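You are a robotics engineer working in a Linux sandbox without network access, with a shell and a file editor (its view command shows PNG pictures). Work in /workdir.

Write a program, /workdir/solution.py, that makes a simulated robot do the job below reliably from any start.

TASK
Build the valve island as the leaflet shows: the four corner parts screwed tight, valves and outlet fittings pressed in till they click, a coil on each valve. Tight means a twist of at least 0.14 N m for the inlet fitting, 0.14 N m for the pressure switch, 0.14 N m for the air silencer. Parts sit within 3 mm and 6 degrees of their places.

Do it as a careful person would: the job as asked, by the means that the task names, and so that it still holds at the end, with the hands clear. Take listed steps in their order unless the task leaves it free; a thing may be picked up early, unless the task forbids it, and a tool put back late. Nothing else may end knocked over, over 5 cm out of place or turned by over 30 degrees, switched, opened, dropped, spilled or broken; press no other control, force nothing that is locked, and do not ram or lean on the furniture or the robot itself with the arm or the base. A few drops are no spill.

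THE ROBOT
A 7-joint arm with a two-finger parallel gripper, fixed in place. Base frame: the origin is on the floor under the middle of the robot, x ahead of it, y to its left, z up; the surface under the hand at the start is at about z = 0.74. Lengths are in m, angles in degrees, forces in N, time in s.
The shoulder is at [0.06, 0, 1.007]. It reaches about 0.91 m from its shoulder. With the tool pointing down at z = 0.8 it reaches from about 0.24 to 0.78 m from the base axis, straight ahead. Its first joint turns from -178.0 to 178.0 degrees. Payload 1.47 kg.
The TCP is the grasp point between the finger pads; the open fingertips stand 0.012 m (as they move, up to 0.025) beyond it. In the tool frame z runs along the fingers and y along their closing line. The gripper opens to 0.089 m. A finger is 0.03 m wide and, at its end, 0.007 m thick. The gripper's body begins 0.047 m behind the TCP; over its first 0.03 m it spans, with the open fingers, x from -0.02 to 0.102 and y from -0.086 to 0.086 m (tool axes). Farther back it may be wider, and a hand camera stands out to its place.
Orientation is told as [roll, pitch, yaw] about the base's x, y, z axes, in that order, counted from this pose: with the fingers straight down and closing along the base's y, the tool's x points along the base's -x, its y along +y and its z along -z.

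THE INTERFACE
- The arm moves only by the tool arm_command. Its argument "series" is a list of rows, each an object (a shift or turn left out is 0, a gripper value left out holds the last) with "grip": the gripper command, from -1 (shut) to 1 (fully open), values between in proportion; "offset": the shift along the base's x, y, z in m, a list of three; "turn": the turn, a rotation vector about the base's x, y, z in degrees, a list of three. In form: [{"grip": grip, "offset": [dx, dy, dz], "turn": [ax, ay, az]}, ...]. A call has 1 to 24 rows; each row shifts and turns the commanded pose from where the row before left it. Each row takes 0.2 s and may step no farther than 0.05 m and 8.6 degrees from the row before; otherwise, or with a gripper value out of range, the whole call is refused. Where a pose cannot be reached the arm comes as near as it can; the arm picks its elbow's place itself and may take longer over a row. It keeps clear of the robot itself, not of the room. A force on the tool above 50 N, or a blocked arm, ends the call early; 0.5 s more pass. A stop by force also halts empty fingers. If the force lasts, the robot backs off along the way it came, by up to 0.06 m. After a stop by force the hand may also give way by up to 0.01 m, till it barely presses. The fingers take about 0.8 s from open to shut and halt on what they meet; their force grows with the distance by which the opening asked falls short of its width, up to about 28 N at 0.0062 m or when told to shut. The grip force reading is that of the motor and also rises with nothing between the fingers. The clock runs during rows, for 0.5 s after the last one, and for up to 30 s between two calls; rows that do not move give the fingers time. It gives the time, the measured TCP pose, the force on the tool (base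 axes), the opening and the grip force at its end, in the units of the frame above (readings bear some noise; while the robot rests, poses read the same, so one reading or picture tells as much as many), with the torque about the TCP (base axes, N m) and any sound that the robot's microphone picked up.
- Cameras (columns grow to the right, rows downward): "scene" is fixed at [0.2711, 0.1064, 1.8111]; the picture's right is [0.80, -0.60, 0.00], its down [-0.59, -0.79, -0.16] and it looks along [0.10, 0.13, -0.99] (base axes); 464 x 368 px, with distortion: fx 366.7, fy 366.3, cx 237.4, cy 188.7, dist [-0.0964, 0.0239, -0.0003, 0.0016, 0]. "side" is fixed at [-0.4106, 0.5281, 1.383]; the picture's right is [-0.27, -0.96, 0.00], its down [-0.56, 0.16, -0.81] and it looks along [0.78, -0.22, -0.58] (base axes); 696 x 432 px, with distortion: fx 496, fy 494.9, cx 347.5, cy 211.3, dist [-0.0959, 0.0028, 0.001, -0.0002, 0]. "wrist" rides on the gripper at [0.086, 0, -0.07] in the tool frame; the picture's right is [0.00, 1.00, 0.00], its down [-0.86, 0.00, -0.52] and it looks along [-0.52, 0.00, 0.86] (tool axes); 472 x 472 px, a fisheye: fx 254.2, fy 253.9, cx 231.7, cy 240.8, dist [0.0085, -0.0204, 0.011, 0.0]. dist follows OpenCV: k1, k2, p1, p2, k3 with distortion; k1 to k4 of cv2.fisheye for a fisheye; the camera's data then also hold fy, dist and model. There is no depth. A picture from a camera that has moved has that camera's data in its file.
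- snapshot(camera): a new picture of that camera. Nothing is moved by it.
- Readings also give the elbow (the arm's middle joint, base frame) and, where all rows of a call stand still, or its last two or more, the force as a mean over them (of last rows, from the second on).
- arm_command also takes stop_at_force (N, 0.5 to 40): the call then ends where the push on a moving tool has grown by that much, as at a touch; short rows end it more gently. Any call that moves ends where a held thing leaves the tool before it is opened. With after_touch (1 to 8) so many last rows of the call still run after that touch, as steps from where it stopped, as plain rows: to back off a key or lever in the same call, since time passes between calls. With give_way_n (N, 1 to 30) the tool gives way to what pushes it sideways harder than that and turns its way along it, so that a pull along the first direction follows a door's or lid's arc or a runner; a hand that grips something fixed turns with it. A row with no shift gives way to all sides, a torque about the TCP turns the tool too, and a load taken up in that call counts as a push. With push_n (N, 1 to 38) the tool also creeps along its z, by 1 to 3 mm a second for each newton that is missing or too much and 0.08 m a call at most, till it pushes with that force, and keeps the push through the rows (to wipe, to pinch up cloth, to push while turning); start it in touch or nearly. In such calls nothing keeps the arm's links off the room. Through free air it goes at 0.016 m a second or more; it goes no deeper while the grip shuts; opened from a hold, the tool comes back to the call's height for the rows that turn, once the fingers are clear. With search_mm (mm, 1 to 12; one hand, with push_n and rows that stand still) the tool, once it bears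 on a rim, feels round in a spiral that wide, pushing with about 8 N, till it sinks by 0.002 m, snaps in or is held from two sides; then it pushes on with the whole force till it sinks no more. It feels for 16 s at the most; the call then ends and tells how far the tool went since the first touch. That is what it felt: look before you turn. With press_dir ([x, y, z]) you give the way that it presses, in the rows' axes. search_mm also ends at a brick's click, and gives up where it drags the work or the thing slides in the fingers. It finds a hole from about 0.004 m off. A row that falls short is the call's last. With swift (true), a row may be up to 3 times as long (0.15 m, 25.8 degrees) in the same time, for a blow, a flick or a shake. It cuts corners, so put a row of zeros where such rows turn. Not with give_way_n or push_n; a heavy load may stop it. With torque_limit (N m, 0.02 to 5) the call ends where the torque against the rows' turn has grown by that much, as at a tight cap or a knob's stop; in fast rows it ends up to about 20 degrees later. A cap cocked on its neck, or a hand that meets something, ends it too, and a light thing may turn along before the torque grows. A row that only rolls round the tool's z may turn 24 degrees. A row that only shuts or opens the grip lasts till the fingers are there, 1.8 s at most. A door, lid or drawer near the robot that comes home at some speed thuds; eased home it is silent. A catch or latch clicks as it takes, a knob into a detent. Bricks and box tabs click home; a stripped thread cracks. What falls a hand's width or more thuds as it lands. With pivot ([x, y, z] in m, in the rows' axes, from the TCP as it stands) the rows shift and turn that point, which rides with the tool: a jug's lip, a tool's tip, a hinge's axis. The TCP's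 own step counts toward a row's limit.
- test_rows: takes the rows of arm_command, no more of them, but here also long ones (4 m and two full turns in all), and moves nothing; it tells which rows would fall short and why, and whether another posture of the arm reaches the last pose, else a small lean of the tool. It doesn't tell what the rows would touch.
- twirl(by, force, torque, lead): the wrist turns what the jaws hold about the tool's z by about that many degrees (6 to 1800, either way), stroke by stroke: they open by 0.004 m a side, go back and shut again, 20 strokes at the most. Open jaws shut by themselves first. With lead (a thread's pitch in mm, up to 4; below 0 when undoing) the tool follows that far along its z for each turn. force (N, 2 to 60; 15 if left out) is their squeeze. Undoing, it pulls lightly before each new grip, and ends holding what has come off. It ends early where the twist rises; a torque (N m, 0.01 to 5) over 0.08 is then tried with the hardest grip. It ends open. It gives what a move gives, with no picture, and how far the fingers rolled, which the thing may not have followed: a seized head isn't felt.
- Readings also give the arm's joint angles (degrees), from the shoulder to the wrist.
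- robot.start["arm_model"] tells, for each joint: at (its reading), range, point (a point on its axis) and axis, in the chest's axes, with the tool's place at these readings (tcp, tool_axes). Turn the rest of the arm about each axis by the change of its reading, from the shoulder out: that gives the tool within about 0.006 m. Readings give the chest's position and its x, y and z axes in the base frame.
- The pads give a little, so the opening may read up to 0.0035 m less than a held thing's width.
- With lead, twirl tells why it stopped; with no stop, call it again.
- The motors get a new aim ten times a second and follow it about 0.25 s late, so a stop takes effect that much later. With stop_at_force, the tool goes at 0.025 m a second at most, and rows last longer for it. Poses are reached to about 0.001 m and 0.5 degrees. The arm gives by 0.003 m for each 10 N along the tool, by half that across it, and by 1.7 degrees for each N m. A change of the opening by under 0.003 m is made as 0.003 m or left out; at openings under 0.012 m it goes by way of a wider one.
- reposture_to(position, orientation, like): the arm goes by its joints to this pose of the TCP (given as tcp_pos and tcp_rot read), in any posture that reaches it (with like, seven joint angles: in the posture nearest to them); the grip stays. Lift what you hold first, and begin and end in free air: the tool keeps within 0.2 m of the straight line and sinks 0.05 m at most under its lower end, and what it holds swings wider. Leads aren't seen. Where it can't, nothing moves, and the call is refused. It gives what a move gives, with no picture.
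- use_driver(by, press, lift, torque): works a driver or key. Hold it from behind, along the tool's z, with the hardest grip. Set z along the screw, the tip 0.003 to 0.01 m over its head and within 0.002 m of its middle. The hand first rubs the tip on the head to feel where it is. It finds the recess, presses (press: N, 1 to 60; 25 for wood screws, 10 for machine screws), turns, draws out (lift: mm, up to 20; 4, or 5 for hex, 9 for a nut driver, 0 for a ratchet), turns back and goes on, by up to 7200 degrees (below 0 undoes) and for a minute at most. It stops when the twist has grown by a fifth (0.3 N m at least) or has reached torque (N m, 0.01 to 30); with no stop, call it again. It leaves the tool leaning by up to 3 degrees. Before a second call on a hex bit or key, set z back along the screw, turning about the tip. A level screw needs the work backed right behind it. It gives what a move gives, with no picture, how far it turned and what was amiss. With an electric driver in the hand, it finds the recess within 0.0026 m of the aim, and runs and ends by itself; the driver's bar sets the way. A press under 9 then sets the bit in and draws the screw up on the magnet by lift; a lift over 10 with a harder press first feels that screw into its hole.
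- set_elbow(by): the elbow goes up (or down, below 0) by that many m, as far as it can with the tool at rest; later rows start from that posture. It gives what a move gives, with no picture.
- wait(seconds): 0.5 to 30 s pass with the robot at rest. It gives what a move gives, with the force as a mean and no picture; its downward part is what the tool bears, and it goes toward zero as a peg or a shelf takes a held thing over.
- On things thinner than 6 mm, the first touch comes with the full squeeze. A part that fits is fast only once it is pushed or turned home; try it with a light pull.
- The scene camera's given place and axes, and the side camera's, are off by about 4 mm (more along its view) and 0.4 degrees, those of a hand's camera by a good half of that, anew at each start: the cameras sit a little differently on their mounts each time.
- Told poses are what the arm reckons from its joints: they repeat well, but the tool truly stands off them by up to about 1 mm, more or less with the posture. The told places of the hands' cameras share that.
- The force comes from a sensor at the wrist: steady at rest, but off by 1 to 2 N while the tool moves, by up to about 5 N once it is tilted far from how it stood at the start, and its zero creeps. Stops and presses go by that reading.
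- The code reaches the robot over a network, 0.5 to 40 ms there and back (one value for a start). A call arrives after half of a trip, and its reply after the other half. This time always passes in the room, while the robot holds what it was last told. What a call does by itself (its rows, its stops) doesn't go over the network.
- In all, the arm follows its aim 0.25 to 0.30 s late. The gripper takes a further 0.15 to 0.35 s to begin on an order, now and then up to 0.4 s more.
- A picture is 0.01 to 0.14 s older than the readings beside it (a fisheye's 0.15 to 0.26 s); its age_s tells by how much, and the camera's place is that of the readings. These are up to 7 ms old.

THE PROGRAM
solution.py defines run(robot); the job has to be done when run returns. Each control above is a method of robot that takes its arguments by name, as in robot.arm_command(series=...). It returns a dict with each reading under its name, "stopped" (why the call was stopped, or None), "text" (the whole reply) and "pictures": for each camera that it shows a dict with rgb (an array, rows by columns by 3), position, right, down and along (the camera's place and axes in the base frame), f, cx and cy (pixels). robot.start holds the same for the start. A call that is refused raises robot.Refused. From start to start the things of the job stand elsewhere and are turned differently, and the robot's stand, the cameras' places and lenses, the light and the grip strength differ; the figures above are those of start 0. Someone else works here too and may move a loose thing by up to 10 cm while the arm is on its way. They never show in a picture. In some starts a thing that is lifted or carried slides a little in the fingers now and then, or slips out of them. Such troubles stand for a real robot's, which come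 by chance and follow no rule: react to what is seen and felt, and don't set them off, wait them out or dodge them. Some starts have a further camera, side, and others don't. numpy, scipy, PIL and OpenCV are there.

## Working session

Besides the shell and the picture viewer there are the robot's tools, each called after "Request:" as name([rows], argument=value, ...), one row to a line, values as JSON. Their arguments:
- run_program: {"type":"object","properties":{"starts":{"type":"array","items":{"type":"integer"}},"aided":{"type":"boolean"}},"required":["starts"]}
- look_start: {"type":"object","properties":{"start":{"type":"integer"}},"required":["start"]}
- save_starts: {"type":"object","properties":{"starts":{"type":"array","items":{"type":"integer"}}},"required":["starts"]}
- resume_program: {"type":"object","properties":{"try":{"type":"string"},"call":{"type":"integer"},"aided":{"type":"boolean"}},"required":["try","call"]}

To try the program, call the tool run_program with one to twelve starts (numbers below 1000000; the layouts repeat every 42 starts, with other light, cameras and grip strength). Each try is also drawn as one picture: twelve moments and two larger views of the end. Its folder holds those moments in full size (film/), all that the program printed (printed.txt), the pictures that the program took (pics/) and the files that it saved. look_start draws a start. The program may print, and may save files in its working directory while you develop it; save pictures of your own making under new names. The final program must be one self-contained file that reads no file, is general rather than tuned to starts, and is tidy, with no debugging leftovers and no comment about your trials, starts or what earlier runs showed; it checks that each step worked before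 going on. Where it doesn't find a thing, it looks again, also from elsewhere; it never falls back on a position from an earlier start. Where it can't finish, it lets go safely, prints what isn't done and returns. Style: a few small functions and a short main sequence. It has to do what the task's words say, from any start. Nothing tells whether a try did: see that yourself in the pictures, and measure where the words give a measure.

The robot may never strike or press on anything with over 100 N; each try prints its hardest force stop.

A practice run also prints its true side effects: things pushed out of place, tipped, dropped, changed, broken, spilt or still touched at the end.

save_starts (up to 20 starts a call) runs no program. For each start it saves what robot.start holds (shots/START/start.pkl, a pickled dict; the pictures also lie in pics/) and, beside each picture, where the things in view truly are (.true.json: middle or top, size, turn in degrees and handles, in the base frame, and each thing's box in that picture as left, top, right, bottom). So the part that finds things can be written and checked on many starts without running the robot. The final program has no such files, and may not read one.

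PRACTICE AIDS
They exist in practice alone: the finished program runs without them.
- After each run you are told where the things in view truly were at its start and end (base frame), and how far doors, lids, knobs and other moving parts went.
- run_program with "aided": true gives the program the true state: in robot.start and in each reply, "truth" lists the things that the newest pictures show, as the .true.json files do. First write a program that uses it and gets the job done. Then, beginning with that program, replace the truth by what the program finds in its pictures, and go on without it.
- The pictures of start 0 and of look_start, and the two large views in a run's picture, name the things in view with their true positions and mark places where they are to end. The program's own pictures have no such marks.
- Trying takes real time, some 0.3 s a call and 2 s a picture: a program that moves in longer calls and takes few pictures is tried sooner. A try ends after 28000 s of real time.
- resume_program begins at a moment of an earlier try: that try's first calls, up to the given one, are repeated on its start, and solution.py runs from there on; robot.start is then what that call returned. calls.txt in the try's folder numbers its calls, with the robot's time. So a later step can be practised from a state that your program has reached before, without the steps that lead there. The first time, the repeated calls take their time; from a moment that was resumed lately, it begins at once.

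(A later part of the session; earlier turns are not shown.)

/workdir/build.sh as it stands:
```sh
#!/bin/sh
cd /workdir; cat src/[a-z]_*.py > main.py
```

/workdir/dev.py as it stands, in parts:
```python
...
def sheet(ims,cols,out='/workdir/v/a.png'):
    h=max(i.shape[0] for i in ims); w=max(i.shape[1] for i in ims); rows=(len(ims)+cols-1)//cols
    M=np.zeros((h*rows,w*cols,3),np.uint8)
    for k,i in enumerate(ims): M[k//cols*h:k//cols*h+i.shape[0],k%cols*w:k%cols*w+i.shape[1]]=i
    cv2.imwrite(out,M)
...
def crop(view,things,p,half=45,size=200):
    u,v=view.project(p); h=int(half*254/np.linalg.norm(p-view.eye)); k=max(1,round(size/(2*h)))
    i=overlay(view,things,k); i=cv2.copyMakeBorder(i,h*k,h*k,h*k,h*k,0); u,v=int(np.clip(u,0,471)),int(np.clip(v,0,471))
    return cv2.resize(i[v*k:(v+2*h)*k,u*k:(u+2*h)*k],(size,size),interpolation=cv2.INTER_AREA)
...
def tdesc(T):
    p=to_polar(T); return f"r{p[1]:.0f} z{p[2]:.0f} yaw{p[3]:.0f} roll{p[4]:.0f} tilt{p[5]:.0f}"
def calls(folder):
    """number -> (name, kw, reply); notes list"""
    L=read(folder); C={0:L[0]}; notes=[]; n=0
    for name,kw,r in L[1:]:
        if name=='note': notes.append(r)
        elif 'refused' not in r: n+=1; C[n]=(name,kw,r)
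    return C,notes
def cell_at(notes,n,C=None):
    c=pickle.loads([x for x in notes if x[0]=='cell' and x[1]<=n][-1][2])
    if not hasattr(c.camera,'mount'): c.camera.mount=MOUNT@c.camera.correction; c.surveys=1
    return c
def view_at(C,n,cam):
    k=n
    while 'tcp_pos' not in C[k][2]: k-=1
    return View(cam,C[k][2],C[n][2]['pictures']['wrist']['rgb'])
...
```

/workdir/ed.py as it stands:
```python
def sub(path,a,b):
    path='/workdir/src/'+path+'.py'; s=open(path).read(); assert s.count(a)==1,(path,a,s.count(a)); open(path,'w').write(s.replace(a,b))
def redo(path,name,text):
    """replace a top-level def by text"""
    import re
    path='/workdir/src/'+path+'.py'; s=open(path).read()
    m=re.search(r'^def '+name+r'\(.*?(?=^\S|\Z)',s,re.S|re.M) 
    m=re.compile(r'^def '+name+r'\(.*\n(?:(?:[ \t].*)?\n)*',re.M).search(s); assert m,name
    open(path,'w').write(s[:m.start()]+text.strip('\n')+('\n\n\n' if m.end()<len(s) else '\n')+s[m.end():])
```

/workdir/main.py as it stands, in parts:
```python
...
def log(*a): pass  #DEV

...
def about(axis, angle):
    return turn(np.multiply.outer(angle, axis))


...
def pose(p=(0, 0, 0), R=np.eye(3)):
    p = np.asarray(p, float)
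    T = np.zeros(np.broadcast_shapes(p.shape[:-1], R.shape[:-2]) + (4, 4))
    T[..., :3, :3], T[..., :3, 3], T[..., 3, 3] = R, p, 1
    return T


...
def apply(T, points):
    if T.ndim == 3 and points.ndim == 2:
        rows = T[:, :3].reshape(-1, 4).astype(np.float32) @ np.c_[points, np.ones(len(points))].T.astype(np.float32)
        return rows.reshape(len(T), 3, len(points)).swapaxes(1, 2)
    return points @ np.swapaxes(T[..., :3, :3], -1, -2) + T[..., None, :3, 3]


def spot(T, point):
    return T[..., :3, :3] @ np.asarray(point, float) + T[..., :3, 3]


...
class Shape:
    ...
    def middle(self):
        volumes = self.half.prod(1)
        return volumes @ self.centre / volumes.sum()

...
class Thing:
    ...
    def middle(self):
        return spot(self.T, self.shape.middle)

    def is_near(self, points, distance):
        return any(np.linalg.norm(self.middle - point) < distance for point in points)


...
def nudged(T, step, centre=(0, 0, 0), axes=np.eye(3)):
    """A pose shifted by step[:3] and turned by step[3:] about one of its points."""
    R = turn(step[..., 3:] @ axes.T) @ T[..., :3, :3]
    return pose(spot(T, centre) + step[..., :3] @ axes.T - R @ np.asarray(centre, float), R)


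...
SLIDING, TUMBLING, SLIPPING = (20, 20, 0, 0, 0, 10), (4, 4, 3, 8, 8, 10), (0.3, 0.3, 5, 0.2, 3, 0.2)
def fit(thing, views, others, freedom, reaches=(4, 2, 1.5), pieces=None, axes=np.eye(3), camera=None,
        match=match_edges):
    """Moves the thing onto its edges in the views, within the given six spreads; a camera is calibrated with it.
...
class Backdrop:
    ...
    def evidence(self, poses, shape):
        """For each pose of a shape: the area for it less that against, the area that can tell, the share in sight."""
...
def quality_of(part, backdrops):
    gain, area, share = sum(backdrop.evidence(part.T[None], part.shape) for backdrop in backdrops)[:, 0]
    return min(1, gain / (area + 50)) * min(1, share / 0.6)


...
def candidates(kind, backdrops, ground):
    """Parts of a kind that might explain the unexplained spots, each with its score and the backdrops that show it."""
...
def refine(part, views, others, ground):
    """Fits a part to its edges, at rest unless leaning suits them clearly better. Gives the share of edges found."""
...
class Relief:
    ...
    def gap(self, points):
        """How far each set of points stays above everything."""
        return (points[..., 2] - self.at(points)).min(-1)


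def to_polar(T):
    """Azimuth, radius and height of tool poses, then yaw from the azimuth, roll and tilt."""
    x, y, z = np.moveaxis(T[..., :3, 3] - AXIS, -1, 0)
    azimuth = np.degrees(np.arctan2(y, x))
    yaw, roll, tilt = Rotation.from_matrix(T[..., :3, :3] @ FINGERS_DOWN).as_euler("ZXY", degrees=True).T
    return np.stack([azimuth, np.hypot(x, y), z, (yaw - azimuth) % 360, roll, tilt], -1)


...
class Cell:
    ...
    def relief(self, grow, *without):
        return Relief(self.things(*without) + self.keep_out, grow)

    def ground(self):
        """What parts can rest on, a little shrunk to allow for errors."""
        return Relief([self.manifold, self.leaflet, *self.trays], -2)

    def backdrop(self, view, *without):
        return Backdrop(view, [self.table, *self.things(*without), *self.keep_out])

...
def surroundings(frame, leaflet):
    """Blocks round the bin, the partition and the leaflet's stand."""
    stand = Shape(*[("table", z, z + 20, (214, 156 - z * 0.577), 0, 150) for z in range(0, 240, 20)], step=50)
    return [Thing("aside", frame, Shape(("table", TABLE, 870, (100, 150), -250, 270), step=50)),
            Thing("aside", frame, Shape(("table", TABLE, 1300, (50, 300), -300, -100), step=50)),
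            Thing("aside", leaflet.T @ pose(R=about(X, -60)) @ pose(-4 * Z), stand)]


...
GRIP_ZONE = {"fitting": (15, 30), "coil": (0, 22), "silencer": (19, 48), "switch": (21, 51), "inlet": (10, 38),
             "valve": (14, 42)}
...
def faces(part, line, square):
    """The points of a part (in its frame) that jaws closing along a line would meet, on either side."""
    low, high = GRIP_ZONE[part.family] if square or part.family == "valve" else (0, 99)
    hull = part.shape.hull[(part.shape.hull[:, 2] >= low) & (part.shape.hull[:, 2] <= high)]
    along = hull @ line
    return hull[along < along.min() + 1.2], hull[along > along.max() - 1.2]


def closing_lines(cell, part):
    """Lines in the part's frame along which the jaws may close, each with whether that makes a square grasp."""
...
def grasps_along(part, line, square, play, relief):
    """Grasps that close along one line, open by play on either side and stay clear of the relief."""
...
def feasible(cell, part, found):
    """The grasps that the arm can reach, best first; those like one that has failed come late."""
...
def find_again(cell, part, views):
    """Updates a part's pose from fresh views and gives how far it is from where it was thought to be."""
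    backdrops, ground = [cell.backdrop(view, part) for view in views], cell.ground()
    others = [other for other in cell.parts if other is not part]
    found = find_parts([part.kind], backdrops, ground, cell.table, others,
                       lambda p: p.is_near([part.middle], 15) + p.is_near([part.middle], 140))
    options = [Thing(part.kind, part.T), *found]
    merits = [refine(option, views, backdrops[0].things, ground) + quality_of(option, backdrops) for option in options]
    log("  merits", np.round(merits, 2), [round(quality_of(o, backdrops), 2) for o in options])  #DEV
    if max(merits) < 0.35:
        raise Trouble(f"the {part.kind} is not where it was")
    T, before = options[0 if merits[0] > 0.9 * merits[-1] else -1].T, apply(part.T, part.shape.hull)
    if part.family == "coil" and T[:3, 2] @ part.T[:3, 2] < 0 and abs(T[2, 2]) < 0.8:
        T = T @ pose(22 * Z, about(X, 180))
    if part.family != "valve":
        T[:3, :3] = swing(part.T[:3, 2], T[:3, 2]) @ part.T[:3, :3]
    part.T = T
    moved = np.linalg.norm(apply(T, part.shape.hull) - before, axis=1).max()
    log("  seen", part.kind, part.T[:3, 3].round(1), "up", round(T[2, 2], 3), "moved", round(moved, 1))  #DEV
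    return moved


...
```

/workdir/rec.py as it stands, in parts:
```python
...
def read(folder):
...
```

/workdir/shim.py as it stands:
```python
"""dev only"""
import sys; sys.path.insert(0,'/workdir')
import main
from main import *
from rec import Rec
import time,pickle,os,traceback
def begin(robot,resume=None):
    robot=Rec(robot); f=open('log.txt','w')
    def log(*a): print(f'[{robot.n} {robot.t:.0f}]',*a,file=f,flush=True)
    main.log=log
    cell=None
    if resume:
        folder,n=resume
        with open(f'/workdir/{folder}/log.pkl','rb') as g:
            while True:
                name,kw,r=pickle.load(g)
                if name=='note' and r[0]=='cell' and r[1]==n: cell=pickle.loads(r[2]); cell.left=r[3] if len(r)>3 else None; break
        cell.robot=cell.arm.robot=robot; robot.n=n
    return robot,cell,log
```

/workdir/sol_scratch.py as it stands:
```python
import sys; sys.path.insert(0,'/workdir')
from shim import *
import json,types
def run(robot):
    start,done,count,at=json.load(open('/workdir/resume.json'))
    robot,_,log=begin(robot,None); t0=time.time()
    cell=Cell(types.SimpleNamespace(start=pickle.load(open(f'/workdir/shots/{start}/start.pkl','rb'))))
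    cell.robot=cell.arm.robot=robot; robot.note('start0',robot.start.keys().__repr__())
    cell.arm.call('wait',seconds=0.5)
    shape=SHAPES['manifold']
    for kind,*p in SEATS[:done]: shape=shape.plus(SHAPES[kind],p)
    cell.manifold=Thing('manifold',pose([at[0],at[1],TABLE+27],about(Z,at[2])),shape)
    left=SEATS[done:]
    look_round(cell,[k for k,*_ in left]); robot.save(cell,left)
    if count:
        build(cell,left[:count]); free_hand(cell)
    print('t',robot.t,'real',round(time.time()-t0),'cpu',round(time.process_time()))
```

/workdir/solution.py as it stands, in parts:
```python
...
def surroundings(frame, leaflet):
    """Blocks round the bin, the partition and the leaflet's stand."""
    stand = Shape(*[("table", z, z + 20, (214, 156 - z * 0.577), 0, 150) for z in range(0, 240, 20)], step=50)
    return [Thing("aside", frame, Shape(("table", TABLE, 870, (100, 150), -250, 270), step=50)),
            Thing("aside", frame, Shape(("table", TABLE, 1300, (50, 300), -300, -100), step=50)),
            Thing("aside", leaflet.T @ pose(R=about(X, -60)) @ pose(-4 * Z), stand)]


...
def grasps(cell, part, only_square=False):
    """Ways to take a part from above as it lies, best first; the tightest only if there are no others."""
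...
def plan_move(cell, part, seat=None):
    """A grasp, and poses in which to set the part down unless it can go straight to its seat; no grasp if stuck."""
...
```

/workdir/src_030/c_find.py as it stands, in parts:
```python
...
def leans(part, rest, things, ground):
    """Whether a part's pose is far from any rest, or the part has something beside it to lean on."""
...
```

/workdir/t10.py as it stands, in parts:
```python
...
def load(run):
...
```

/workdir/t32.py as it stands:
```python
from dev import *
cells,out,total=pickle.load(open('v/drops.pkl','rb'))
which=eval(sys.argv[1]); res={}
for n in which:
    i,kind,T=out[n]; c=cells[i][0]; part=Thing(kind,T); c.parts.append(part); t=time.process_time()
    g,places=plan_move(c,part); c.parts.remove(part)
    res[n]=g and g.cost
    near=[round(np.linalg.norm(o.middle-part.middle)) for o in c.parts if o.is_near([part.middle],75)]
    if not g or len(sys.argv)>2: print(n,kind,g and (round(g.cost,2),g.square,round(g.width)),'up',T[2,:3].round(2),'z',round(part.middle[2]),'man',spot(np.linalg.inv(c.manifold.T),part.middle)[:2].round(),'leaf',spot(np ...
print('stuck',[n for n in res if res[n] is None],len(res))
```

```bash
cd /workdir && cat > t33.py <<'E'
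from dev import *
cells,out,total=pickle.load(open('v/drops.pkl','rb'))
which=eval(sys.argv[1]); stuck=[]
def any_grasp(c,part):
    for play,grow in ((6,3),(3,1),(2,0)):
        r=c.relief(grow,part)
        for line in closing_lines(c,part):
            f=feasible(c,part,sorted(grasps_along(part,*line,play,r),key=lambda g:g.cost)[:40])
            if f: return play,f[0]
for n in which:
    i,kind,T=out[n]; c=cells[i][0]; part=Thing(kind,T); c.parts.append(part); t=time.process_time()
    g=any_grasp(c,part); c.parts.remove(part)
    near=[round(np.linalg.norm(o.middle-part.middle)) for o in c.parts if o.is_near([part.middle],75)]
    if not g: stuck.append(n); print(n,kind,'up',T[2,:3].round(2),'z',round(part.middle[2]),'man',spot(np.linalg.inv(c.manifold.T),part.middle)[:2].round(),len(c.manifold.shape.half),'leaf',spot(np.linalg.inv(c.keep_out[2].T),part.middle)[:2].round(),'r',round(to_polar(pose(part.middle))[1]),near,round(time.process_time()-t,1),flush=True)
print('stuck',stuck,len(which))
E
export OMP_NUM_THREADS=1 OPENBLAS_NUM_THREADS=1; time (timeout 560 python3 t33.py "range(0,500,2)" > v/mc0.txt 2>&1 & timeout 560 python3 t33.py "range(1,500,2)" > v/mc1.txt 2>&1; wait); cat v/mc0.txt v/mc1.txt
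```

```text
0 blue fitting up [-1.   -0.05  0.  ] z 774 man [-0. -7.] 86 leaf [  20. -191.] r 413 [] 13.9
30 coil up [-1.   -0.06  0.  ] z 751 man [ 150. -114.] 56 leaf [153. -10.] r 622 [] 8.5
84 blue fitting up [-1.   -0.08 -0.  ] z 747 man [180. 155.] 86 leaf [-151.  -18.] r 641 [] 9.7
86 blue fitting up [-0.96  0.28  0.  ] z 747 man [ 177. -110.] 86 leaf [114.  -9.] r 574 [] 6.2
90 blue fitting up [-0.96 -0.28 -0.  ] z 774 man [-43.  41.] 86 leaf [ -27. -236.] r 391 [] 8.6
102 coil up [-0.96 -0.28  0.  ] z 751 man [164.   7.] 56 leaf [ 31. -14.] r 626 [] 4.4
236 red valve up [-0.77 -0.64 -0.  ] z 766 man [152. -61.] 21 leaf [113. -44.] r 648 [] 7.3
248 orange fitting up [-1.    0.06 -0.  ] z 747 man [183. 228.] 21 leaf [-226.  -20.] r 678 [] 4.8
252 blue fitting up [-1.    0.05  0.  ] z 747 man [-127.  156.] 56 leaf [ -72. -325.] r 368 [43] 14.3
266 blue fitting up [-1.  0.  0.] z 747 man [183. 143.] 21 leaf [-140.  -15.] r 638 [] 6.0
278 blue fitting up [-1.   -0.07 -0.  ] z 747 man [270. 200.] 86 leaf [-170.  -10.] r 777 [] 4.0
286 blue fitting up [-0. -0. -1.] z 753 man [-209. -228.] 56 leaf [-136.   -8.] r 602 [] 5.5
322 blue fitting up [-1.   -0.01  0.  ] z 747 man [-218.  -10.] 21 leaf [ 82. -14.] r 570 [] 4.3
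348 orange fitting up [-0.98  0.21 -0.01] z 747 man [191. 233.] 21 leaf [-116.  -19.] r 772 [] 5.0
354 blue fitting up [-0.96 -0.28  0.  ] z 774 man [-43. -36.] 86 leaf [  44. -188.] r 395 [] 6.7
15 green valve up [-1.  0.  0.] z 751 man [-104.   97.] 21 leaf [ -48. -325.] r 319 [] 4.8
35 blue fitting up [-0.96  0.28 -0.  ] z 747 man [-213. -150.] 56 leaf [-58. -10.] r 582 [] 4.7
45 blue fitting up [-0.96  0.27  0.  ] z 774 man [-43. -17.] 86 leaf [  31. -233.] r 370 [] 4.2
65 blue fitting up [-0.97 -0.26 -0.  ] z 774 man [-42. -44.] 86 leaf [  62. -262.] r 489 [] 8.3
67 blue fitting up [-1.  0.  0.] z 747 man [147. -11.] 86 leaf [ 58. -71.] r 681 [] 11.4
87 blue fitting up [-1.   -0.09 -0.  ] z 747 man [170.  -3.] 86 leaf [  7. -21.] r 579 [] 6.4
127 white valve up [-0.94 -0.35  0.  ] z 760 man [ 215. -228.] 21 leaf [282. -35.] r 745 [66, 67] 4.0
167 blue fitting up [-0.97  0.24 -0.  ] z 774 man [40. 27.] 86 leaf [ -32. -166.] r 466 [] 6.3
175 blue fitting up [-0.96 -0.28  0.  ] z 774 man [ -3. -28.] 86 leaf [  50. -228.] r 355 [] 7.0
179 orange fitting up [-1.  0.  0.] z 747 man [225.  87.] 21 leaf [-154.  -14.] r 648 [] 9.2
191 coil up [-0.  0.  1.] z 751 man [ 149. -123.] 56 leaf [ 69. -12.] r 608 [] 6.0
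207 blue fitting up [-1.    0.06  0.  ] z 774 man [-101.   18.] 86 leaf [  26. -295.] r 328 [] 12.6
245 coil up [-1.   -0.07  0.  ] z 751 man [ 122. -276.] 21 leaf [223.  15.] r 651 [50] 6.1
259 blue fitting up [-0.75 -0.16 -0.64] z 780 man [-42.  56.] 86 leaf [ 136. -195.] r 399 [] 8.7
329 orange fitting up [-0.98  0.22 -0.01] z 747 man [ -74. -392.] 21 leaf [ 401. -346.] r 518 [64, 23] 7.7
real	9m20.147s
user	9m5.686s
sys	8m48.088s
```

```bash
cd /workdir && python3 - <<'E'
from ed import *
sub('e_world','for z in range(0, 240, 20)], step=50)','for z in range(40, 240, 20)], step=50)')
sub('f_plan','''    low, high = GRIP_ZONE[part.family] if square or part.family == "valve" else (0, 99)
''','''    by_body = square or (part.family == "valve" and abs(line[2]) < 0.98)
    low, high = GRIP_ZONE[part.family] if by_body else (0, 99)
''')
E
./build.sh; sed -i 's/^which=/for c,_ in cells: c.keep_out=surroundings(c.frame,c.leaflet)\nwhich=/' t32.py t33.py
export OMP_NUM_THREADS=1 OPENBLAS_NUM_THREADS=1 MALLOC_MMAP_THRESHOLD_=1000000000 MALLOC_TRIM_THRESHOLD_=2000000000; time (timeout 560 python3 t33.py "[30,84,86,102,236,248,252,266,278,286,322,348]" > v/mc0.txt 2>&1 & timeout 560 python3 t33.py "[15,35,67,87,127,179,191,245,329,207,259,65]" > v/mc1.txt 2>&1; wait); cat v/mc0.txt v/mc1.txt
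```

```text
86 blue fitting up [-0.96  0.28  0.  ] z 747 man [ 177. -110.] 86 leaf [114.  -9.] r 574 [] 2.8
102 coil up [-0.96 -0.28  0.  ] z 751 man [164.   7.] 56 leaf [ 31. -14.] r 626 [] 3.1
252 blue fitting up [-1.    0.05  0.  ] z 747 man [-127.  156.] 56 leaf [ -72. -325.] r 368 [43] 5.1
348 orange fitting up [-0.98  0.21 -0.01] z 747 man [191. 233.] 21 leaf [-116.  -19.] r 772 [] 3.6
stuck [86, 102, 252, 348] 12
67 blue fitting up [-1.  0.  0.] z 747 man [147. -11.] 86 leaf [ 58. -71.] r 681 [] 6.5
87 blue fitting up [-1.   -0.09 -0.  ] z 747 man [170.  -3.] 86 leaf [  7. -21.] r 579 [] 3.5
245 coil up [-1.   -0.07  0.  ] z 751 man [ 122. -276.] 21 leaf [223.  15.] r 651 [50] 2.1
329 orange fitting up [-0.98  0.22 -0.01] z 747 man [ -74. -392.] 21 leaf [ 401. -346.] r 518 [64, 23] 3.9
207 blue fitting up [-1.    0.06  0.  ] z 774 man [-101.   18.] 86 leaf [  26. -295.] r 328 [] 4.0
259 blue fitting up [-0.75 -0.16 -0.64] z 780 man [-42.  56.] 86 leaf [ 136. -195.] r 399 [] 3.1
65 blue fitting up [-0.97 -0.26 -0.  ] z 774 man [-42. -44.] 86 leaf [  62. -262.] r 489 [] 5.8
stuck [67, 87, 245, 329, 207, 259, 65] 12
real	0m49.075s
user	1m17.707s
sys	0m13.424s
```

```bash
cd /workdir && cat > t34.py <<'E'
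from dev import *
C,N=calls('runs/032_start84059'); c=cell_at(N,999); c.keep_out=surroundings(c.frame,c.leaflet)
p=[x for x in c.parts if x.kind=='green valve'][0]; p.T=pickle.load(open('v/g.pkl','rb'))
o=grasps(c,p); print(len(o),[ (round(g.cost,2),g.square,round(g.width),tdesc(p.T@g.T)) for g in o[:5]])
g,pl=plan_move(c,p); print(g and (g.cost,g.square,g.width,g.opening,tdesc(p.T@g.T),g.T[:3,3].round()),len(pl), pl and pl[0].round(2))
E
python3 t34.py; cat resume.json; cp sol_scratch.py solution.py; echo '[84059, 10, 2, [440,-85,-25]]' > resume.json
```

```text
38 [(np.float64(1.5), False, 69, 'r560 z776 yaw341 roll-0 tilt0'), (np.float64(1.52), False, 69, 'r559 z776 yaw341 roll-0 tilt0'), (np.float64(1.56), False, 69, 'r561 z776 yaw341 roll-0 tilt0'), (np.float64(1.57), False, 69, 'r557 z776 yaw341 roll-0 tilt0'), (np.float64(1.63), False, 69, 'r556 z776 yaw341 roll-0 tilt0')]
(np.float64(1.562814643439725), False, np.float64(69.11557774727953), np.float64(81.13046855307903), 'r561 z776 yaw341 roll-0 tilt0', array([-12.,   5.,  34.])) 91 [[-0.0000e+00  9.7000e-01  2.6000e-01  5.4003e+02]
 [ 0.0000e+00  2.6000e-01 -9.7000e-01  2.4560e+02]
 [-1.0000e+00 -0.0000e+00 -0.0000e+00  7.6700e+02]
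 [ 0.0000e+00  0.0000e+00  0.0000e+00  1.0000e+00]]
[84059,10,0,[440,-85,-25]]
```

Request:
resume_program(try="030_start84059", call=495)

```text
start 84059: the program ran to its end; ended at 1603 s after 119 calls; force stops 0; side effects: none; picture: runs/033_start84059/film.png
truly, at the start (base frame, m): valve manifold middle [0.44, -0.084, 0.753], turned -25.0 degrees; solenoid coil middle [0.44, 0.233, 0.767], turned -176.0 degrees; solenoid coil middle [0.359, 0.153, 0.767], turned 71.0 degrees; solenoid coil middle [0.324, 0.325, 0.767], turned -38.0 degrees; solenoid coil middle [0.508, 0.058, 0.751], turned -102.0 degrees; air valve middle [0.502, 0.31, 0.781], turned -90.0 degrees; outlet fitting middle [0.291, -0.297, 0.747], turned 36.0 degrees; outlet fitting middle [0.464, -0.229, 0.747], turned -82.0 degrees; air valve middle [0.436, 0.053, 0.751], turned -28.0 degrees; outlet fitting middle [0.357, -0.35, 0.761], turned -90.0 degrees; outlet fitting middle [0.417, -0.35, 0.761], turned -90.0 degrees; air valve middle [0.502, 0.25, 0.781], turned -90.0 degrees; outlet fitting middle [0.357, -0.41, 0.761], turned -90.0 degrees; outlet fitting middle [0.417, -0.41, 0.761], turned -90.0 degrees; air valve middle [0.502, 0.13, 0.781], turned -90.0 degrees; outlet fitting middle [0.291, -0.482, 0.747], turned -138.0 degrees
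truly, at the end (base frame, m): valve manifold middle [0.44, -0.085, 0.753], turned -25.0 degrees; solenoid coil middle [0.44, 0.233, 0.767], turned -176.0 degrees; solenoid coil middle [0.359, 0.153, 0.767], turned 71.0 degrees; solenoid coil middle [0.324, 0.325, 0.767], turned -38.0 degrees; solenoid coil middle [0.508, 0.058, 0.751], turned -102.0 degrees; air valve middle [0.383, -0.058, 0.793], turned -25.0 degrees; outlet fitting middle [0.291, -0.297, 0.747], turned 36.0 degrees; outlet fitting middle [0.519, -0.064, 0.773], turned 38.0 degrees; air valve middle [0.421, -0.076, 0.793], turned -25.0 degrees; outlet fitting middle [0.357, -0.35, 0.761], turned -90.0 degrees; outlet fitting middle [0.405, -0.011, 0.773], turned 167.0 degrees; air valve middle [0.459, -0.093, 0.793], turned -25.0 degrees; outlet fitting middle [0.357, -0.41, 0.761], turned -90.0 degrees; outlet fitting middle [0.443, -0.029, 0.773], turned 132.0 degrees; air valve middle [0.497, -0.111, 0.793], turned -25.0 degrees; outlet fitting middle [0.291, -0.482, 0.747], turned -138.0 degrees
t 1603.2 real 258 cpu 92
```

```bash
cd /workdir && cp sol_030.py solution.py && cut -c1-220 runs/033_start84059/log.txt
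```

```text
[6 1353]   options [(1.49, [439.0, -85.0]), (0.57, [401.0, -68.0]), (0.51, [476.0, -104.0])]
[20 1383] calibrated 0.91
[32 1404] elbow 25 -18.7 [ 1.1  0.4 -0.2]
[38 1409] survey 10 of 10 coil [508, 59, 752] 0.00 q0.72 e0.85; blue fitting [291, -298, 747] -0.00 q0.61 e0.85; blue fitting [294, -481, 747] 0.00 q0.50 e0.84; green valve [602, 129, 767] -0.00 q0.81 e0.31
[38 1409] MOUNT ('green valve', 21, 0, -9)
[38 1409]  plan green valve [602. 129. 767.] up -0.0 cost 1.38 False 81 [ 14. 559. 776. 341.   0.   0.] -> [ 24. 543. 776. 251.   0.  -0.]
[42 1447]   merits [1.34 1.34] [np.float64(0.92), np.float64(0.92)]
[42 1447]   seen green valve [602.8 102.6 767. ] up 0.0 moved 2.7
[46 1457]   grip 69.1 for 69.0 short 0 F [-0.4  -0.37  0.22]
[46 1457]   held off [-0.42 -0.09  0.42]
[50 1464]   set down [-0.2 -0.1 15.2] F [-0.1 -0.4 -0.4]
[53 1469]  plan green valve [547. 220. 767.] up 0.0 cost 0.64 True 66 [ 24. 536. 784. 161.   0. -35.] -> [ 26. 533. 784.  94.   0.  55.]
[57 1486]   merits [1.13 1.38] [np.float64(0.64), np.float64(0.73)]
[57 1486]   seen green valve [519.9 221.4 767.4] up -0.001 moved 3.9
[61 1495]   grip 54.1 for 54.0 short 0 F [ 0.18 -0.17  0.25]
[61 1495]   held off [-0.1   0.17  0.35]
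[65 1504] elbow 36 -21.2 [0.1 0.4 1. ]
[67 1505]   in hand 0.62 slid [-0.   0.1  0.1]
[69 1510]   set down [ 0.1 -0.3  0. ] F [ 0.1 -0.4  0.9]
[72 1515]  plan green valve [547. 220. 782.] up 1.0 cost 0.01 True 34 [ 24. 534. 807. 186.   0.  -0.] -> []
[76 1522]   merits [1.28 1.36] [np.float64(0.67), np.float64(0.75)]
[76 1522]   seen green valve [547.2 219.5 756.1] up 1.0 moved 0.9
[80 1531]   grip 22.1 for 22.0 short 0 F [ 0.32 -0.52  0.48]
[80 1531]   held off [0.58 0.36 0.13]
[84 1537]   manifold 0.95 [-0.01 -0.24  0.21] yaw 0.09
[87 1542]   manifold 0.91 [-0.07 -0.01  0.02] yaw -0.03
[87 1542]   in hand 0.44 slid [-0.1 -0.   0.4]
[88 1544]   over (0, 0) h 11.19 off [-0.18  0.31] F [-0.1  0.5  0.7] 
[89 1548]   pushed h 5.09 off [ 0.3  -0.17] F [ -0.4  -0.6 -10.3] 
[90 1551]   press 24 h -0.31 off [ 0.35 -0.28] F [ -0.7  -1.7 -20. ] : snap
[95 1558]   manifold 0.89 [-0.09 -0.02 -0.29] yaw 0.03
[95 1558]   seated 0.6 [-0.08 -0.17 -0.75]
[95 1558] MOUNT ('red valve', 63, 0, -9)
[95 1558]  plan red valve [502. 131. 774.] up 1.0 cost 0.1 True 34 [ 16. 461. 798. 164.  -0.  -0.] -> []
[99 1565]   merits [1.27 1.28] [np.float64(0.63), np.float64(0.63)]
[99 1565]   seen red valve [501.3 130.3 747. ] up 1.0 moved 0.7
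[103 1574]   grip 22.1 for 22.0 short 0 F [0.46 0.13 0.59]
[103 1574]   held off [ 0.3   0.58 -1.5 ]
[107 1579]   manifold 0.95 [0.12 0.07 0.06] yaw -0.04
[110 1584]   manifold 0.89 [-0.05 -0.04  0.21] yaw 0.06
[110 1584]   in hand 0.5 slid [-0.1 -0.   0.1]
[111 1587]   over (0, 0) h 10.04 off [ 0.01 -0.17] F [-0.1  0.5  0.4] 
[112 1591]   pushed h 5.04 off [ 0.01 -0.38] F [ 0.3 -0.3 -9.5] 
[113 1593]   press 24 h -0.57 off [0.   0.12] F [ -0.9  -1.4 -19.7] : snap
[118 1601]   manifold 0.86 [ 0.07  0.26 -0.24] yaw -0.06
[118 1601]   seated 0.6 [-0.15 -0.1  -0.7 ]
```

View /workdir/runs/033_start84059/film.png

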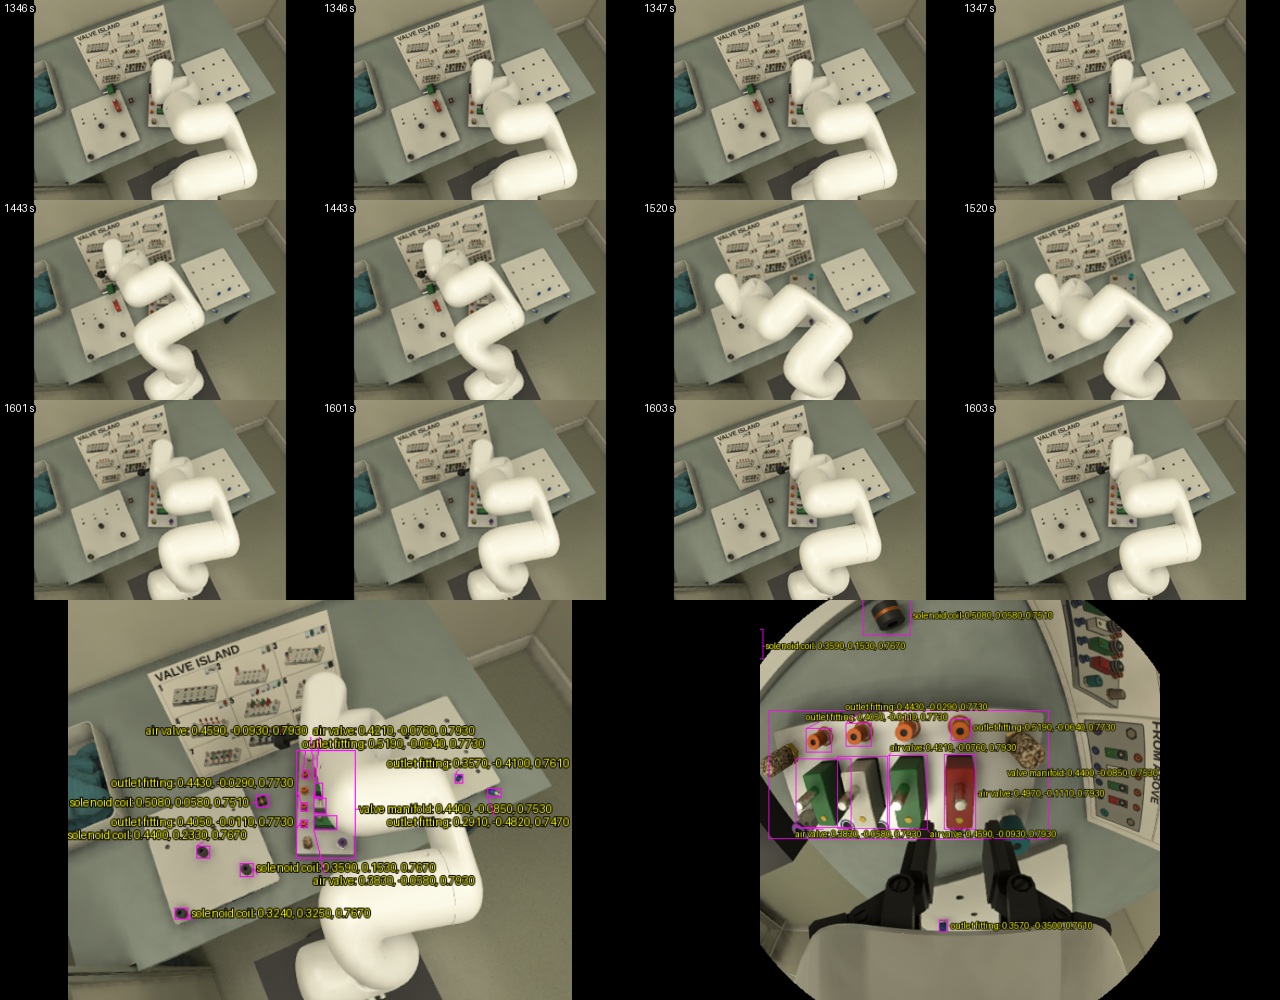

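```bash
cd /workdir && cat > t35.py <<'E'
from dev import *
C,N=calls('runs/033_start84059'); c=cell_at(N,38); part=[p for p in c.parts if p.kind=='green valve'][0]
ns=[k for k in C if C[k][0]=='snapshot' and 'wrist' in C[k][2]['pictures'] and k<=42]
P=np.array([603,136,761.]); g=c.ground(); ims=[]
true=pickle.load(open('v/g.pkl','rb'))
for sel in (ns[-10:-2],ns[-2:]):
    V=[view_at(C,k,c.camera) for k in sel]
    bd=[c.backdrop(v,part) for v in V]
    for s,p,near in candidates('green valve',bd,g):
        if not p.is_near([P],50): continue
        q=quality_of(p,near); m=p.middle.round(); u=p.T[2,:3].round(2); e=refine(p,[b.view for b in near],bd[0].things,g)
        print(round(s),m,u,round(q,2),round(e,2),p.middle.round(),p.T[2,:3].round(2),len(near))
    t=Thing('green valve',true.copy()); vs=[b.view for b in near]
    for _ in range(3): e=fit(t,vs,bd[0].things,TUMBLING)
    print('true',round(e,2),t.middle.round(),t.T[2,:3].round(2),round(quality_of(t,near),2),sum(b.evidence(t.T[None],t.shape)[0] for b in near)/len(near),'hover',g.gap(apply(t.T,t.shape.hull)))
    print('level',sum(b.evidence(p.T[None],t.shape)[0] for b in near)/len(near))
    ims+=[crop(v,[x],P,60,380) for x in (p,t) for v in vs[:2]]
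sheet(ims,4)
E
python3 t35.py
```

```text
1299 [603. 128. 767.] [-1.  0.  0.] 0.82 0.31 [602. 129. 767.] [-1.  0. -0.] 2
1310 [602. 129. 767.] [-1.  0.  0.] 0.81 0.31 [602. 129. 767.] [-1.  0. -0.] 2
true 0.7 [603. 129. 762.] [-0.92  0.39 -0.01] 0.81 [1601.39741495] hover -2.837462763136955
level [1548.21956179]
1421 [604. 128. 767.] [-1.  0.  0.] 0.92 0.41 [604. 129. 767.] [-1. -0.  0.] 2
1074 [603. 128. 767.] [1. 0. 0.] 0.77 0.37 [605. 129. 767.] [ 1. -0.  0.] 2
true 0.66 [603. 128. 761.] [-0.91  0.42 -0.01] 0.84 [1397.15947862] hover -2.5627061099072534
level [1332.1824347]
```

View /workdir/v/a.png

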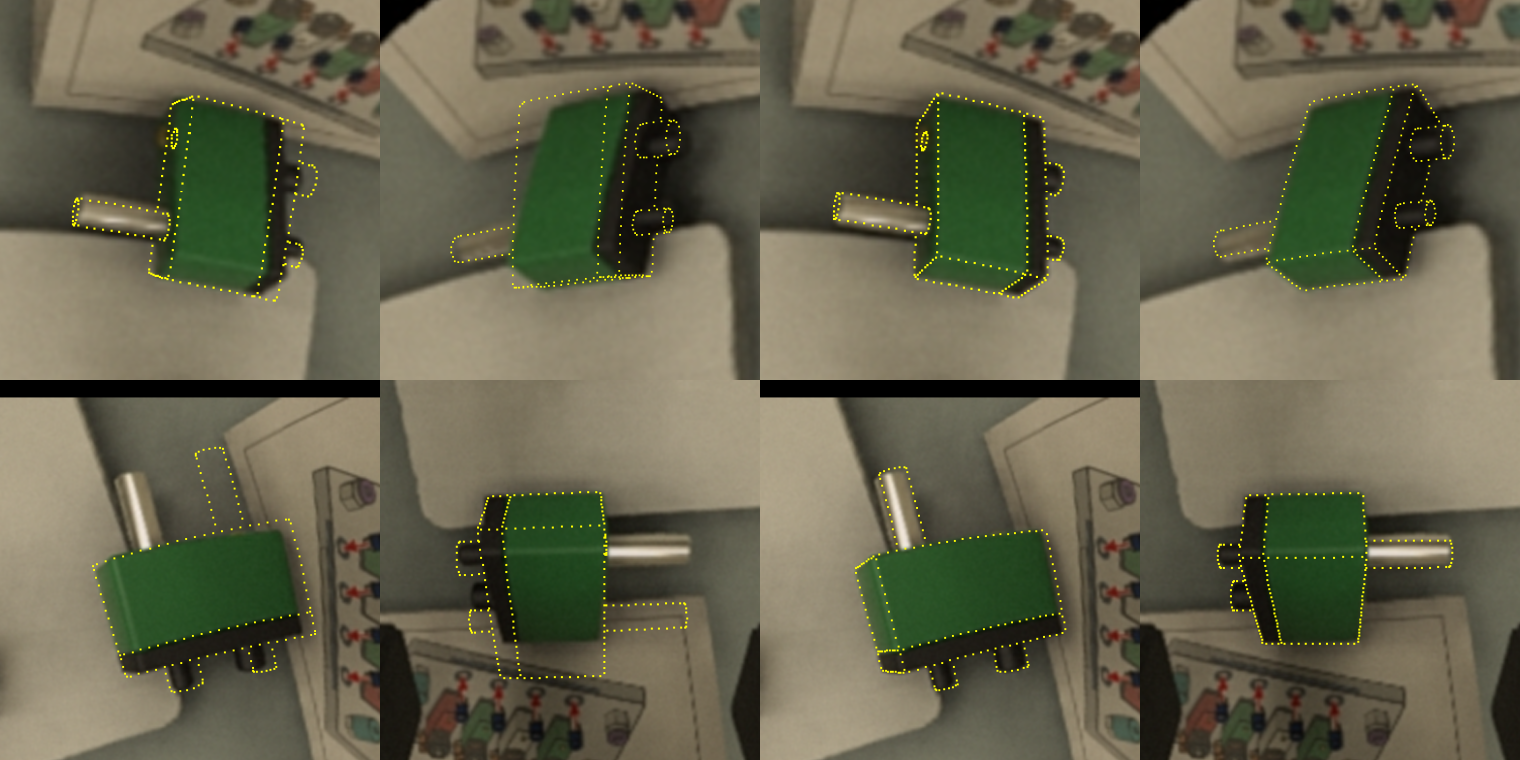

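```bash
cd /workdir && python3 - <<'E'
import glob,re
n=0
for f in sorted(glob.glob('runs/02[4569]_start*/log.txt')):
    L=open(f).read().split('\n')
    for i,l in enumerate(L):
        if ' survey ' in l:
            n+=1
            for m in re.finditer(r'([a-z ]+) (\[[^\]]*\]) (\S+) q(\S+) e([\d.]+)',l):
                if float(m[5])<0.45: print(f[5:-8],l.split(']')[0]+']',m[0].strip())
        if 'merits' in l:
            a=[float(x) for x in re.search(r'merits \[(.*?)\]',l)[1].split()]; q=[float(x) for x in re.findall(r'float64\((.*?)\)',l)] 
            if len(q)==len(a) and max(x-y for x,y in zip(a,q))<0.42: print('   ',f[5:-8],l[:60],L[i+1][:90],'|',[x[:70] for x in L[i+2:i+4]])
print(n)
E
```

```text
024_start28 [38 54] silencer [673, -323, 752] 0.00 q0.82 e0.41
    024_start28 [44 91]   merits [1.21 1.21] [np.float64(0.79), np.float64(0 [44 91]   seen silencer [ 627.9 -441.8  751.7] up -0.0 moved 0.7 | ['[48 99]   grip 21.6 for 21.1 short 0 F [-0.14 -0.09  0.43]', '[48 99]   held off [ 0.03  0.12 -0.24]']
    024_start28 [61 124]   merits [0.18] [np.float64(-0.06)] [61 124] TROUBLE the silencer is not where it was | ['[65 135]   options [(0.85, [459.0, -87.0]), (0.07, [457.0, -85.0]), (0', '[89 168] survey 20 of 20 silencer [665, -407, 752] 0.00 q0.81 e0.58; s']
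024_start31 [36 53] white valve [-211, 624, 767] -0.00 q0.72 e0.36
    024_start33 [59 124]   merits [1.11 1.17] [np.float64(0.82), np.float64( [59 124]   seen silencer [733.4 271.9 751.7] up -0.0 moved 1.6 | ['[63 132]   grip 50.4 for 51.2 short 0 F [ 0.09 -0.11  0.01]', '[63 132]   held off [0.36 0.56 0.17]']
    024_start39 [308 873]   merits [-0.51] [np.float64(-0.63)] [308 873] TROUBLE the white valve is not where it was | ['[312 888]   options [(1.92, [477.0, 108.0]), (0.68, [436.0, 97.0]), (0', '[336 921] survey 11 of 11 blue fitting [335, -173, 747] -0.00 q0.55 e0']
    024_start39 [364 1022]   merits [-0.39  1.04] [np.float64(-0.42), np.flo [364 1022]   seen white valve [306.6 204.3 751. ] up 0.0 moved 359.2 | ['[364 1022]  plan white valve [280. 205. 751.] up 0.0 cost 2.02 True 66', '[368 1039]   merits [-0.53  0.71] [np.float64(-0.62), np.float64(0.38)']
    024_start39 [368 1039]   merits [-0.53  0.71] [np.float64(-0.62), np.flo [368 1039]   seen white valve [548.8 351.3 747. ] up 1.0 moved 363.5 | ['[368 1039]  plan white valve [548. 351. 773.] up 1.0 cost 0.0 True 34 ', '[373 1050]   merits [-0.37  1.09] [np.float64(-0.44), np.float64(0.65)']
    024_start39 [377 1065]   merits [-0.49  0.67] [np.float64(-0.64), np.flo [377 1065]   seen white valve [540.8 349.7 747. ] up 1.0 moved 352.3 | ['[377 1065]  plan white valve [541. 350. 773.] up 1.0 cost 0.0 True 34 ', '[382 1077]   merits [-0.17  1.08] [np.float64(-0.26), np.float64(0.41)']
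    024_start39 [390 1099]   merits [-0.5   0.79] [np.float64(-0.65), np.flo [390 1099]   seen white valve [546.3 350.7 747. ] up 1.0 moved 380.6 | ['[390 1099]  plan white valve [546. 350. 773.] up 1.0 cost 0.0 True 34 ', '[395 1110]   merits [-0.46  0.99] [np.float64(-0.5), np.float64(0.56)]']
    024_start39 [401 1126]   merits [-0.52] [np.float64(-0.62)] [401 1126] TROUBLE the white valve is not where it was | ['[405 1140]   options [(1.81, [477.0, 108.0]), (0.62, [436.0, 98.0]), (', '[429 1172] survey 11 of 11 white valve [285, 598, 767] 0.00 q0.70 e0.3']
024_start39 [429 1172] white valve [285, 598, 767] 0.00 q0.70 e0.36
    024_start39 [468 1298]   merits [-0.52] [np.float64(-0.62)] [468 1298] TROUBLE the white valve is not where it was | ['[472 1313]   options [(1.94, [477.0, 108.0]), (0.68, [436.0, 98.0]), (', '[496 1346] survey 11 of 11 blue fitting [335, -173, 747] -0.00 q0.60 e']
    024_start39 [504 1394]   merits [-0.48] [np.float64(-0.63)] [504 1394] TROUBLE the white valve is not where it was | ['[508 1408]   options [(1.86, [477.0, 108.0]), (0.67, [436.0, 97.0]), (', '[532 1438] survey 11 of 11 blue fitting [335, -174, 747] -0.00 q0.61 e']
    024_start41 [93 335]   merits [0.26] [np.float64(-0.15)] [93 335] TROUBLE the inlet is not where it was | ['[97 346]   options [(1.2, [425.0, 43.0]), (0.18, [361.0, 161.0]), (0.1', '[121 377] survey 18 of 18 switch [606, -230, 752] -0.00 q0.77 e0.59; i']
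    024_start51 [40 88]   merits [1.21 1.24] [np.float64(0.83), np.float64(0 [40 88]   seen silencer [778.4 286.9 751.7] up 0.0 moved 0.5 | ['[44 97]   grip 21.1 for 21.1 short 0 F [0.05 0.51 0.23]', '[44 97]   held off [ 0.34 -0.38  0.05]']
    025_start135 [40 93]   merits [1.27 1.3 ] [np.float64(0.88), np.float64(0 [40 93]   seen silencer [778.8 286.2 751.8] up -0.0 moved 0.9 | ['[44 105]   grip 21.3 for 21.1 short 0 F [-0.17  0.39 -0.13]', '[44 105]   held off [-0.66  0.02  0.18]']
025_start135 [95 209] blue fitting [527, 41, 758] -0.00 q0.54 e0.37
025_start135 [129 299] silencer [631, 135, 768] 0.00 q0.68 e0.43
025_start135 [185 431] silencer [614, 204, 768] 0.00 q0.74 e0.43
025_start137 [38 60] silencer [618, 377, 752] 0.00 q0.78 e0.43
    025_start137 [42 95]   merits [1.24 1.26] [np.float64(0.86), np.float64(0 [42 95]   seen silencer [772.3 226.1 751.7] up -0.0 moved 1.5 | ['[46 105]   grip 21.3 for 21.1 short 0 F [ 0.16 -0.11  0.44]', '[46 105]   held off [ 0.4  -0.13 -0.01]']
    025_start137 [85 262]   merits [0.21 0.38] [np.float64(-0.03), np.float64 [85 262]   seen silencer [668.6 384.5 751.7] up 0.0 moved 66.6 | ['[85 262]  plan silencer [662. 410. 752.] up 0.0 cost 0.18 True 35 [ 34', '[89 281]   merits [1.33 1.33] [np.float64(0.85), np.float64(0.85)]']
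    025_start138 [66 226]   merits [1.17 1.18] [np.float64(0.76), np.float64( [66 226]   seen silencer [730.6 255.8 751.7] up -0.0 moved 0.7 | ['[70 237]   grip 49.3 for 49.9 short 0 F [-0.06 -0.72 -0.07]', '[70 237]   held off [ 0.16  0.11 -0.2 ]']
    025_start153 [64 210]   merits [1.23 1.22] [np.float64(0.81), np.float64( [64 210]   seen silencer [738.1 260.8 751.7] up -0.0 moved 0.9 | ['[68 220]   grip 21.6 for 21.1 short 0 F [-0.06 -0.02  0.69]', '[68 220]   held off [-0.33  0.14 -0.06]']
026_start213 [186 590] orange fitting [294, -195, 750] -0.06 q0.35 e0.40
026_start218 [36 55] blue fitting [551, -52, 750] 0.02 q0.58 e0.41
    026_start218 [281 837]   merits [-0.82  0.72] [np.float64(-0.89), np.floa [281 837]   seen orange fitting [354.  258.8 758.1] up 1.0 moved 31.2 | ['[281 837]   replan True', '[281 837]  plan orange fitting [354. 259. 775.] up 1.0 cost 0.2 True 2']
    026_start218 [495 1299]   merits [0.38] [np.float64(-0.03)] [495 1299]   seen green valve [271.  557.8 767. ] up 0.0 moved 1.0 | ['[499 1308]   grip 0.0 for 54.0 short 0 F [-0.51  0.06  2.34]', '[500 1310] TROUBLE the green valve was not grasped as planned']
026_start218 [527 1355] blue fitting [549, -54, 749] 0.02 q0.54 e0.35
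    029_start272 [671 1631]   merits [1.1 1.1] [np.float64(0.69), np.float64( [671 1631]   seen blue fitting [451.1 -96.1 747. ] up -0.0 moved 0.8 | ['[675 1638]   grip 14.0 for 13.9 short 0 F [-0.02 -0.38 -0.03]', '[675 1638]   held off [ 0.44  0.77 -0.64]']
    029_start285 [59 132]   merits [1.25 1.27] [np.float64(0.89), np.float64( [59 132]   seen silencer [732.8 271.1 751.7] up -0.0 moved 1.6 | ['[63 141]   grip 50.4 for 51.2 short 0 F [-0.3   0.01 -0.01]', '[63 141]   held off [ 0.43  0.11 -0.25]']
114
```

```bash
cd /workdir && cat >> src/c_find.py <<'E'


def try_tipping(part, views, others, ground):
    """Tips a part that fits its edges poorly, and has something to lean on, to each side; keeps a far better pose."""
    best = 1.3 * fit(Thing(part.kind, part.T), views, others, TUMBLING) + 0.03
    if best < 0.68 and leans(part, part.T, others, ground):
        tilts = np.c_[np.zeros((6, 3)), 22 * about(Z, np.arange(0, 360, 60)) @ X]
        for T in nudged(part.T, tilts, part.shape.middle):
            tipped = Thing(part.kind, pose(-Z * ground.gap(apply(T, part.shape.hull))) @ T)
            edges = refine(tipped, views, others, ground)
            log("   tipped", round(best, 2), round(edges, 2), tipped.middle.round(), tipped.T[2, :3].round(2))  #DEV
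            if edges > best:
                best, part.T = edges, tipped.T
E
python3 - <<'E'
from ed import *
sub('g_job','''    T, before = options[0 if merits[0] > 0.9 * merits[-1] else -1].T, apply(part.T, part.shape.hull)
''','''    seen = options[0 if merits[0] > 0.9 * merits[-1] else -1]
    try_tipping(seen, views, backdrops[0].things, ground)
    T, before = seen.T, apply(part.T, part.shape.hull)
''')
E
./build.sh; cat > t36.py <<'E'
from dev import *
main.log=print
C,N=calls('runs/033_start84059'); c=cell_at(N,38); part=[p for p in c.parts if p.kind=='green valve'][0]
ns=[k for k in C if C[k][0]=='snapshot' and 'wrist' in C[k][2]['pictures'] and k<=42]
t=time.process_time()
print(find_again(c,part,[view_at(C,k,c.camera) for k in ns[-2:]]),part.middle,part.T[2,:3],time.process_time()-t)
g,pl=plan_move(c,part); print(g and (g.cost,g.square,g.width,g.opening,tdesc(part.T@g.T),g.T[:3,3].round()),len(pl))
E
python3 t36.py
python3 - <<'E'
import glob,re,numpy as np
good=[];bad=[]
for f in sorted(glob.glob('/workdir/runs/02[4569]_start*/log.txt')):
    L=open(f).read().split('\n')
    for i,l in enumerate(L):
        if 'merits' in l:
            a=max(float(x) for x in re.search(r'merits \[(.*?)\]',l)[1].split())
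            if 'grip' in L[i+2]: (bad if 'TROUBLE' in L[i+3] else good).append(a)
print(len(good),np.sort(good)[:12],np.sort(bad))
E
```

```text
  merits [1.34 1.34] [np.float64(0.92), np.float64(0.92)]
   tipped 0.57 0.42 [604. 129. 767.] [-1.  0.  0.]
   tipped 0.57 0.5 [604. 129. 767.] [-1.  0.  0.]
   tipped 0.57 0.42 [604. 129. 767.] [-1.  0.  0.]
   tipped 0.57 0.42 [604. 129. 767.] [-1.  0.  0.]
   tipped 0.57 0.42 [604. 129. 767.] [-1.  0.  0.]
   tipped 0.57 0.42 [604. 129. 767.] [-1.  0.  0.]
  seen green valve [602.8 102.6 767. ] up 0.0 moved 2.7
2.743410550153623 [603.98796599 128.82803682 767.03399287] [-9.99999950e-01  5.05165223e-06  3.15590191e-04] 9.43203501
(np.float64(1.4515913292821105), False, np.float64(69.0028023935353), np.float64(81.00308350171221), 'r560 z776 yaw343 roll0 tilt0', array([-9.,  2., 35.])) 116
1505 [0.55 0.6  0.68 0.69 0.69 0.69 0.71 0.72 0.73 0.73 0.73 0.76] [0.38 1.35 1.44]
```

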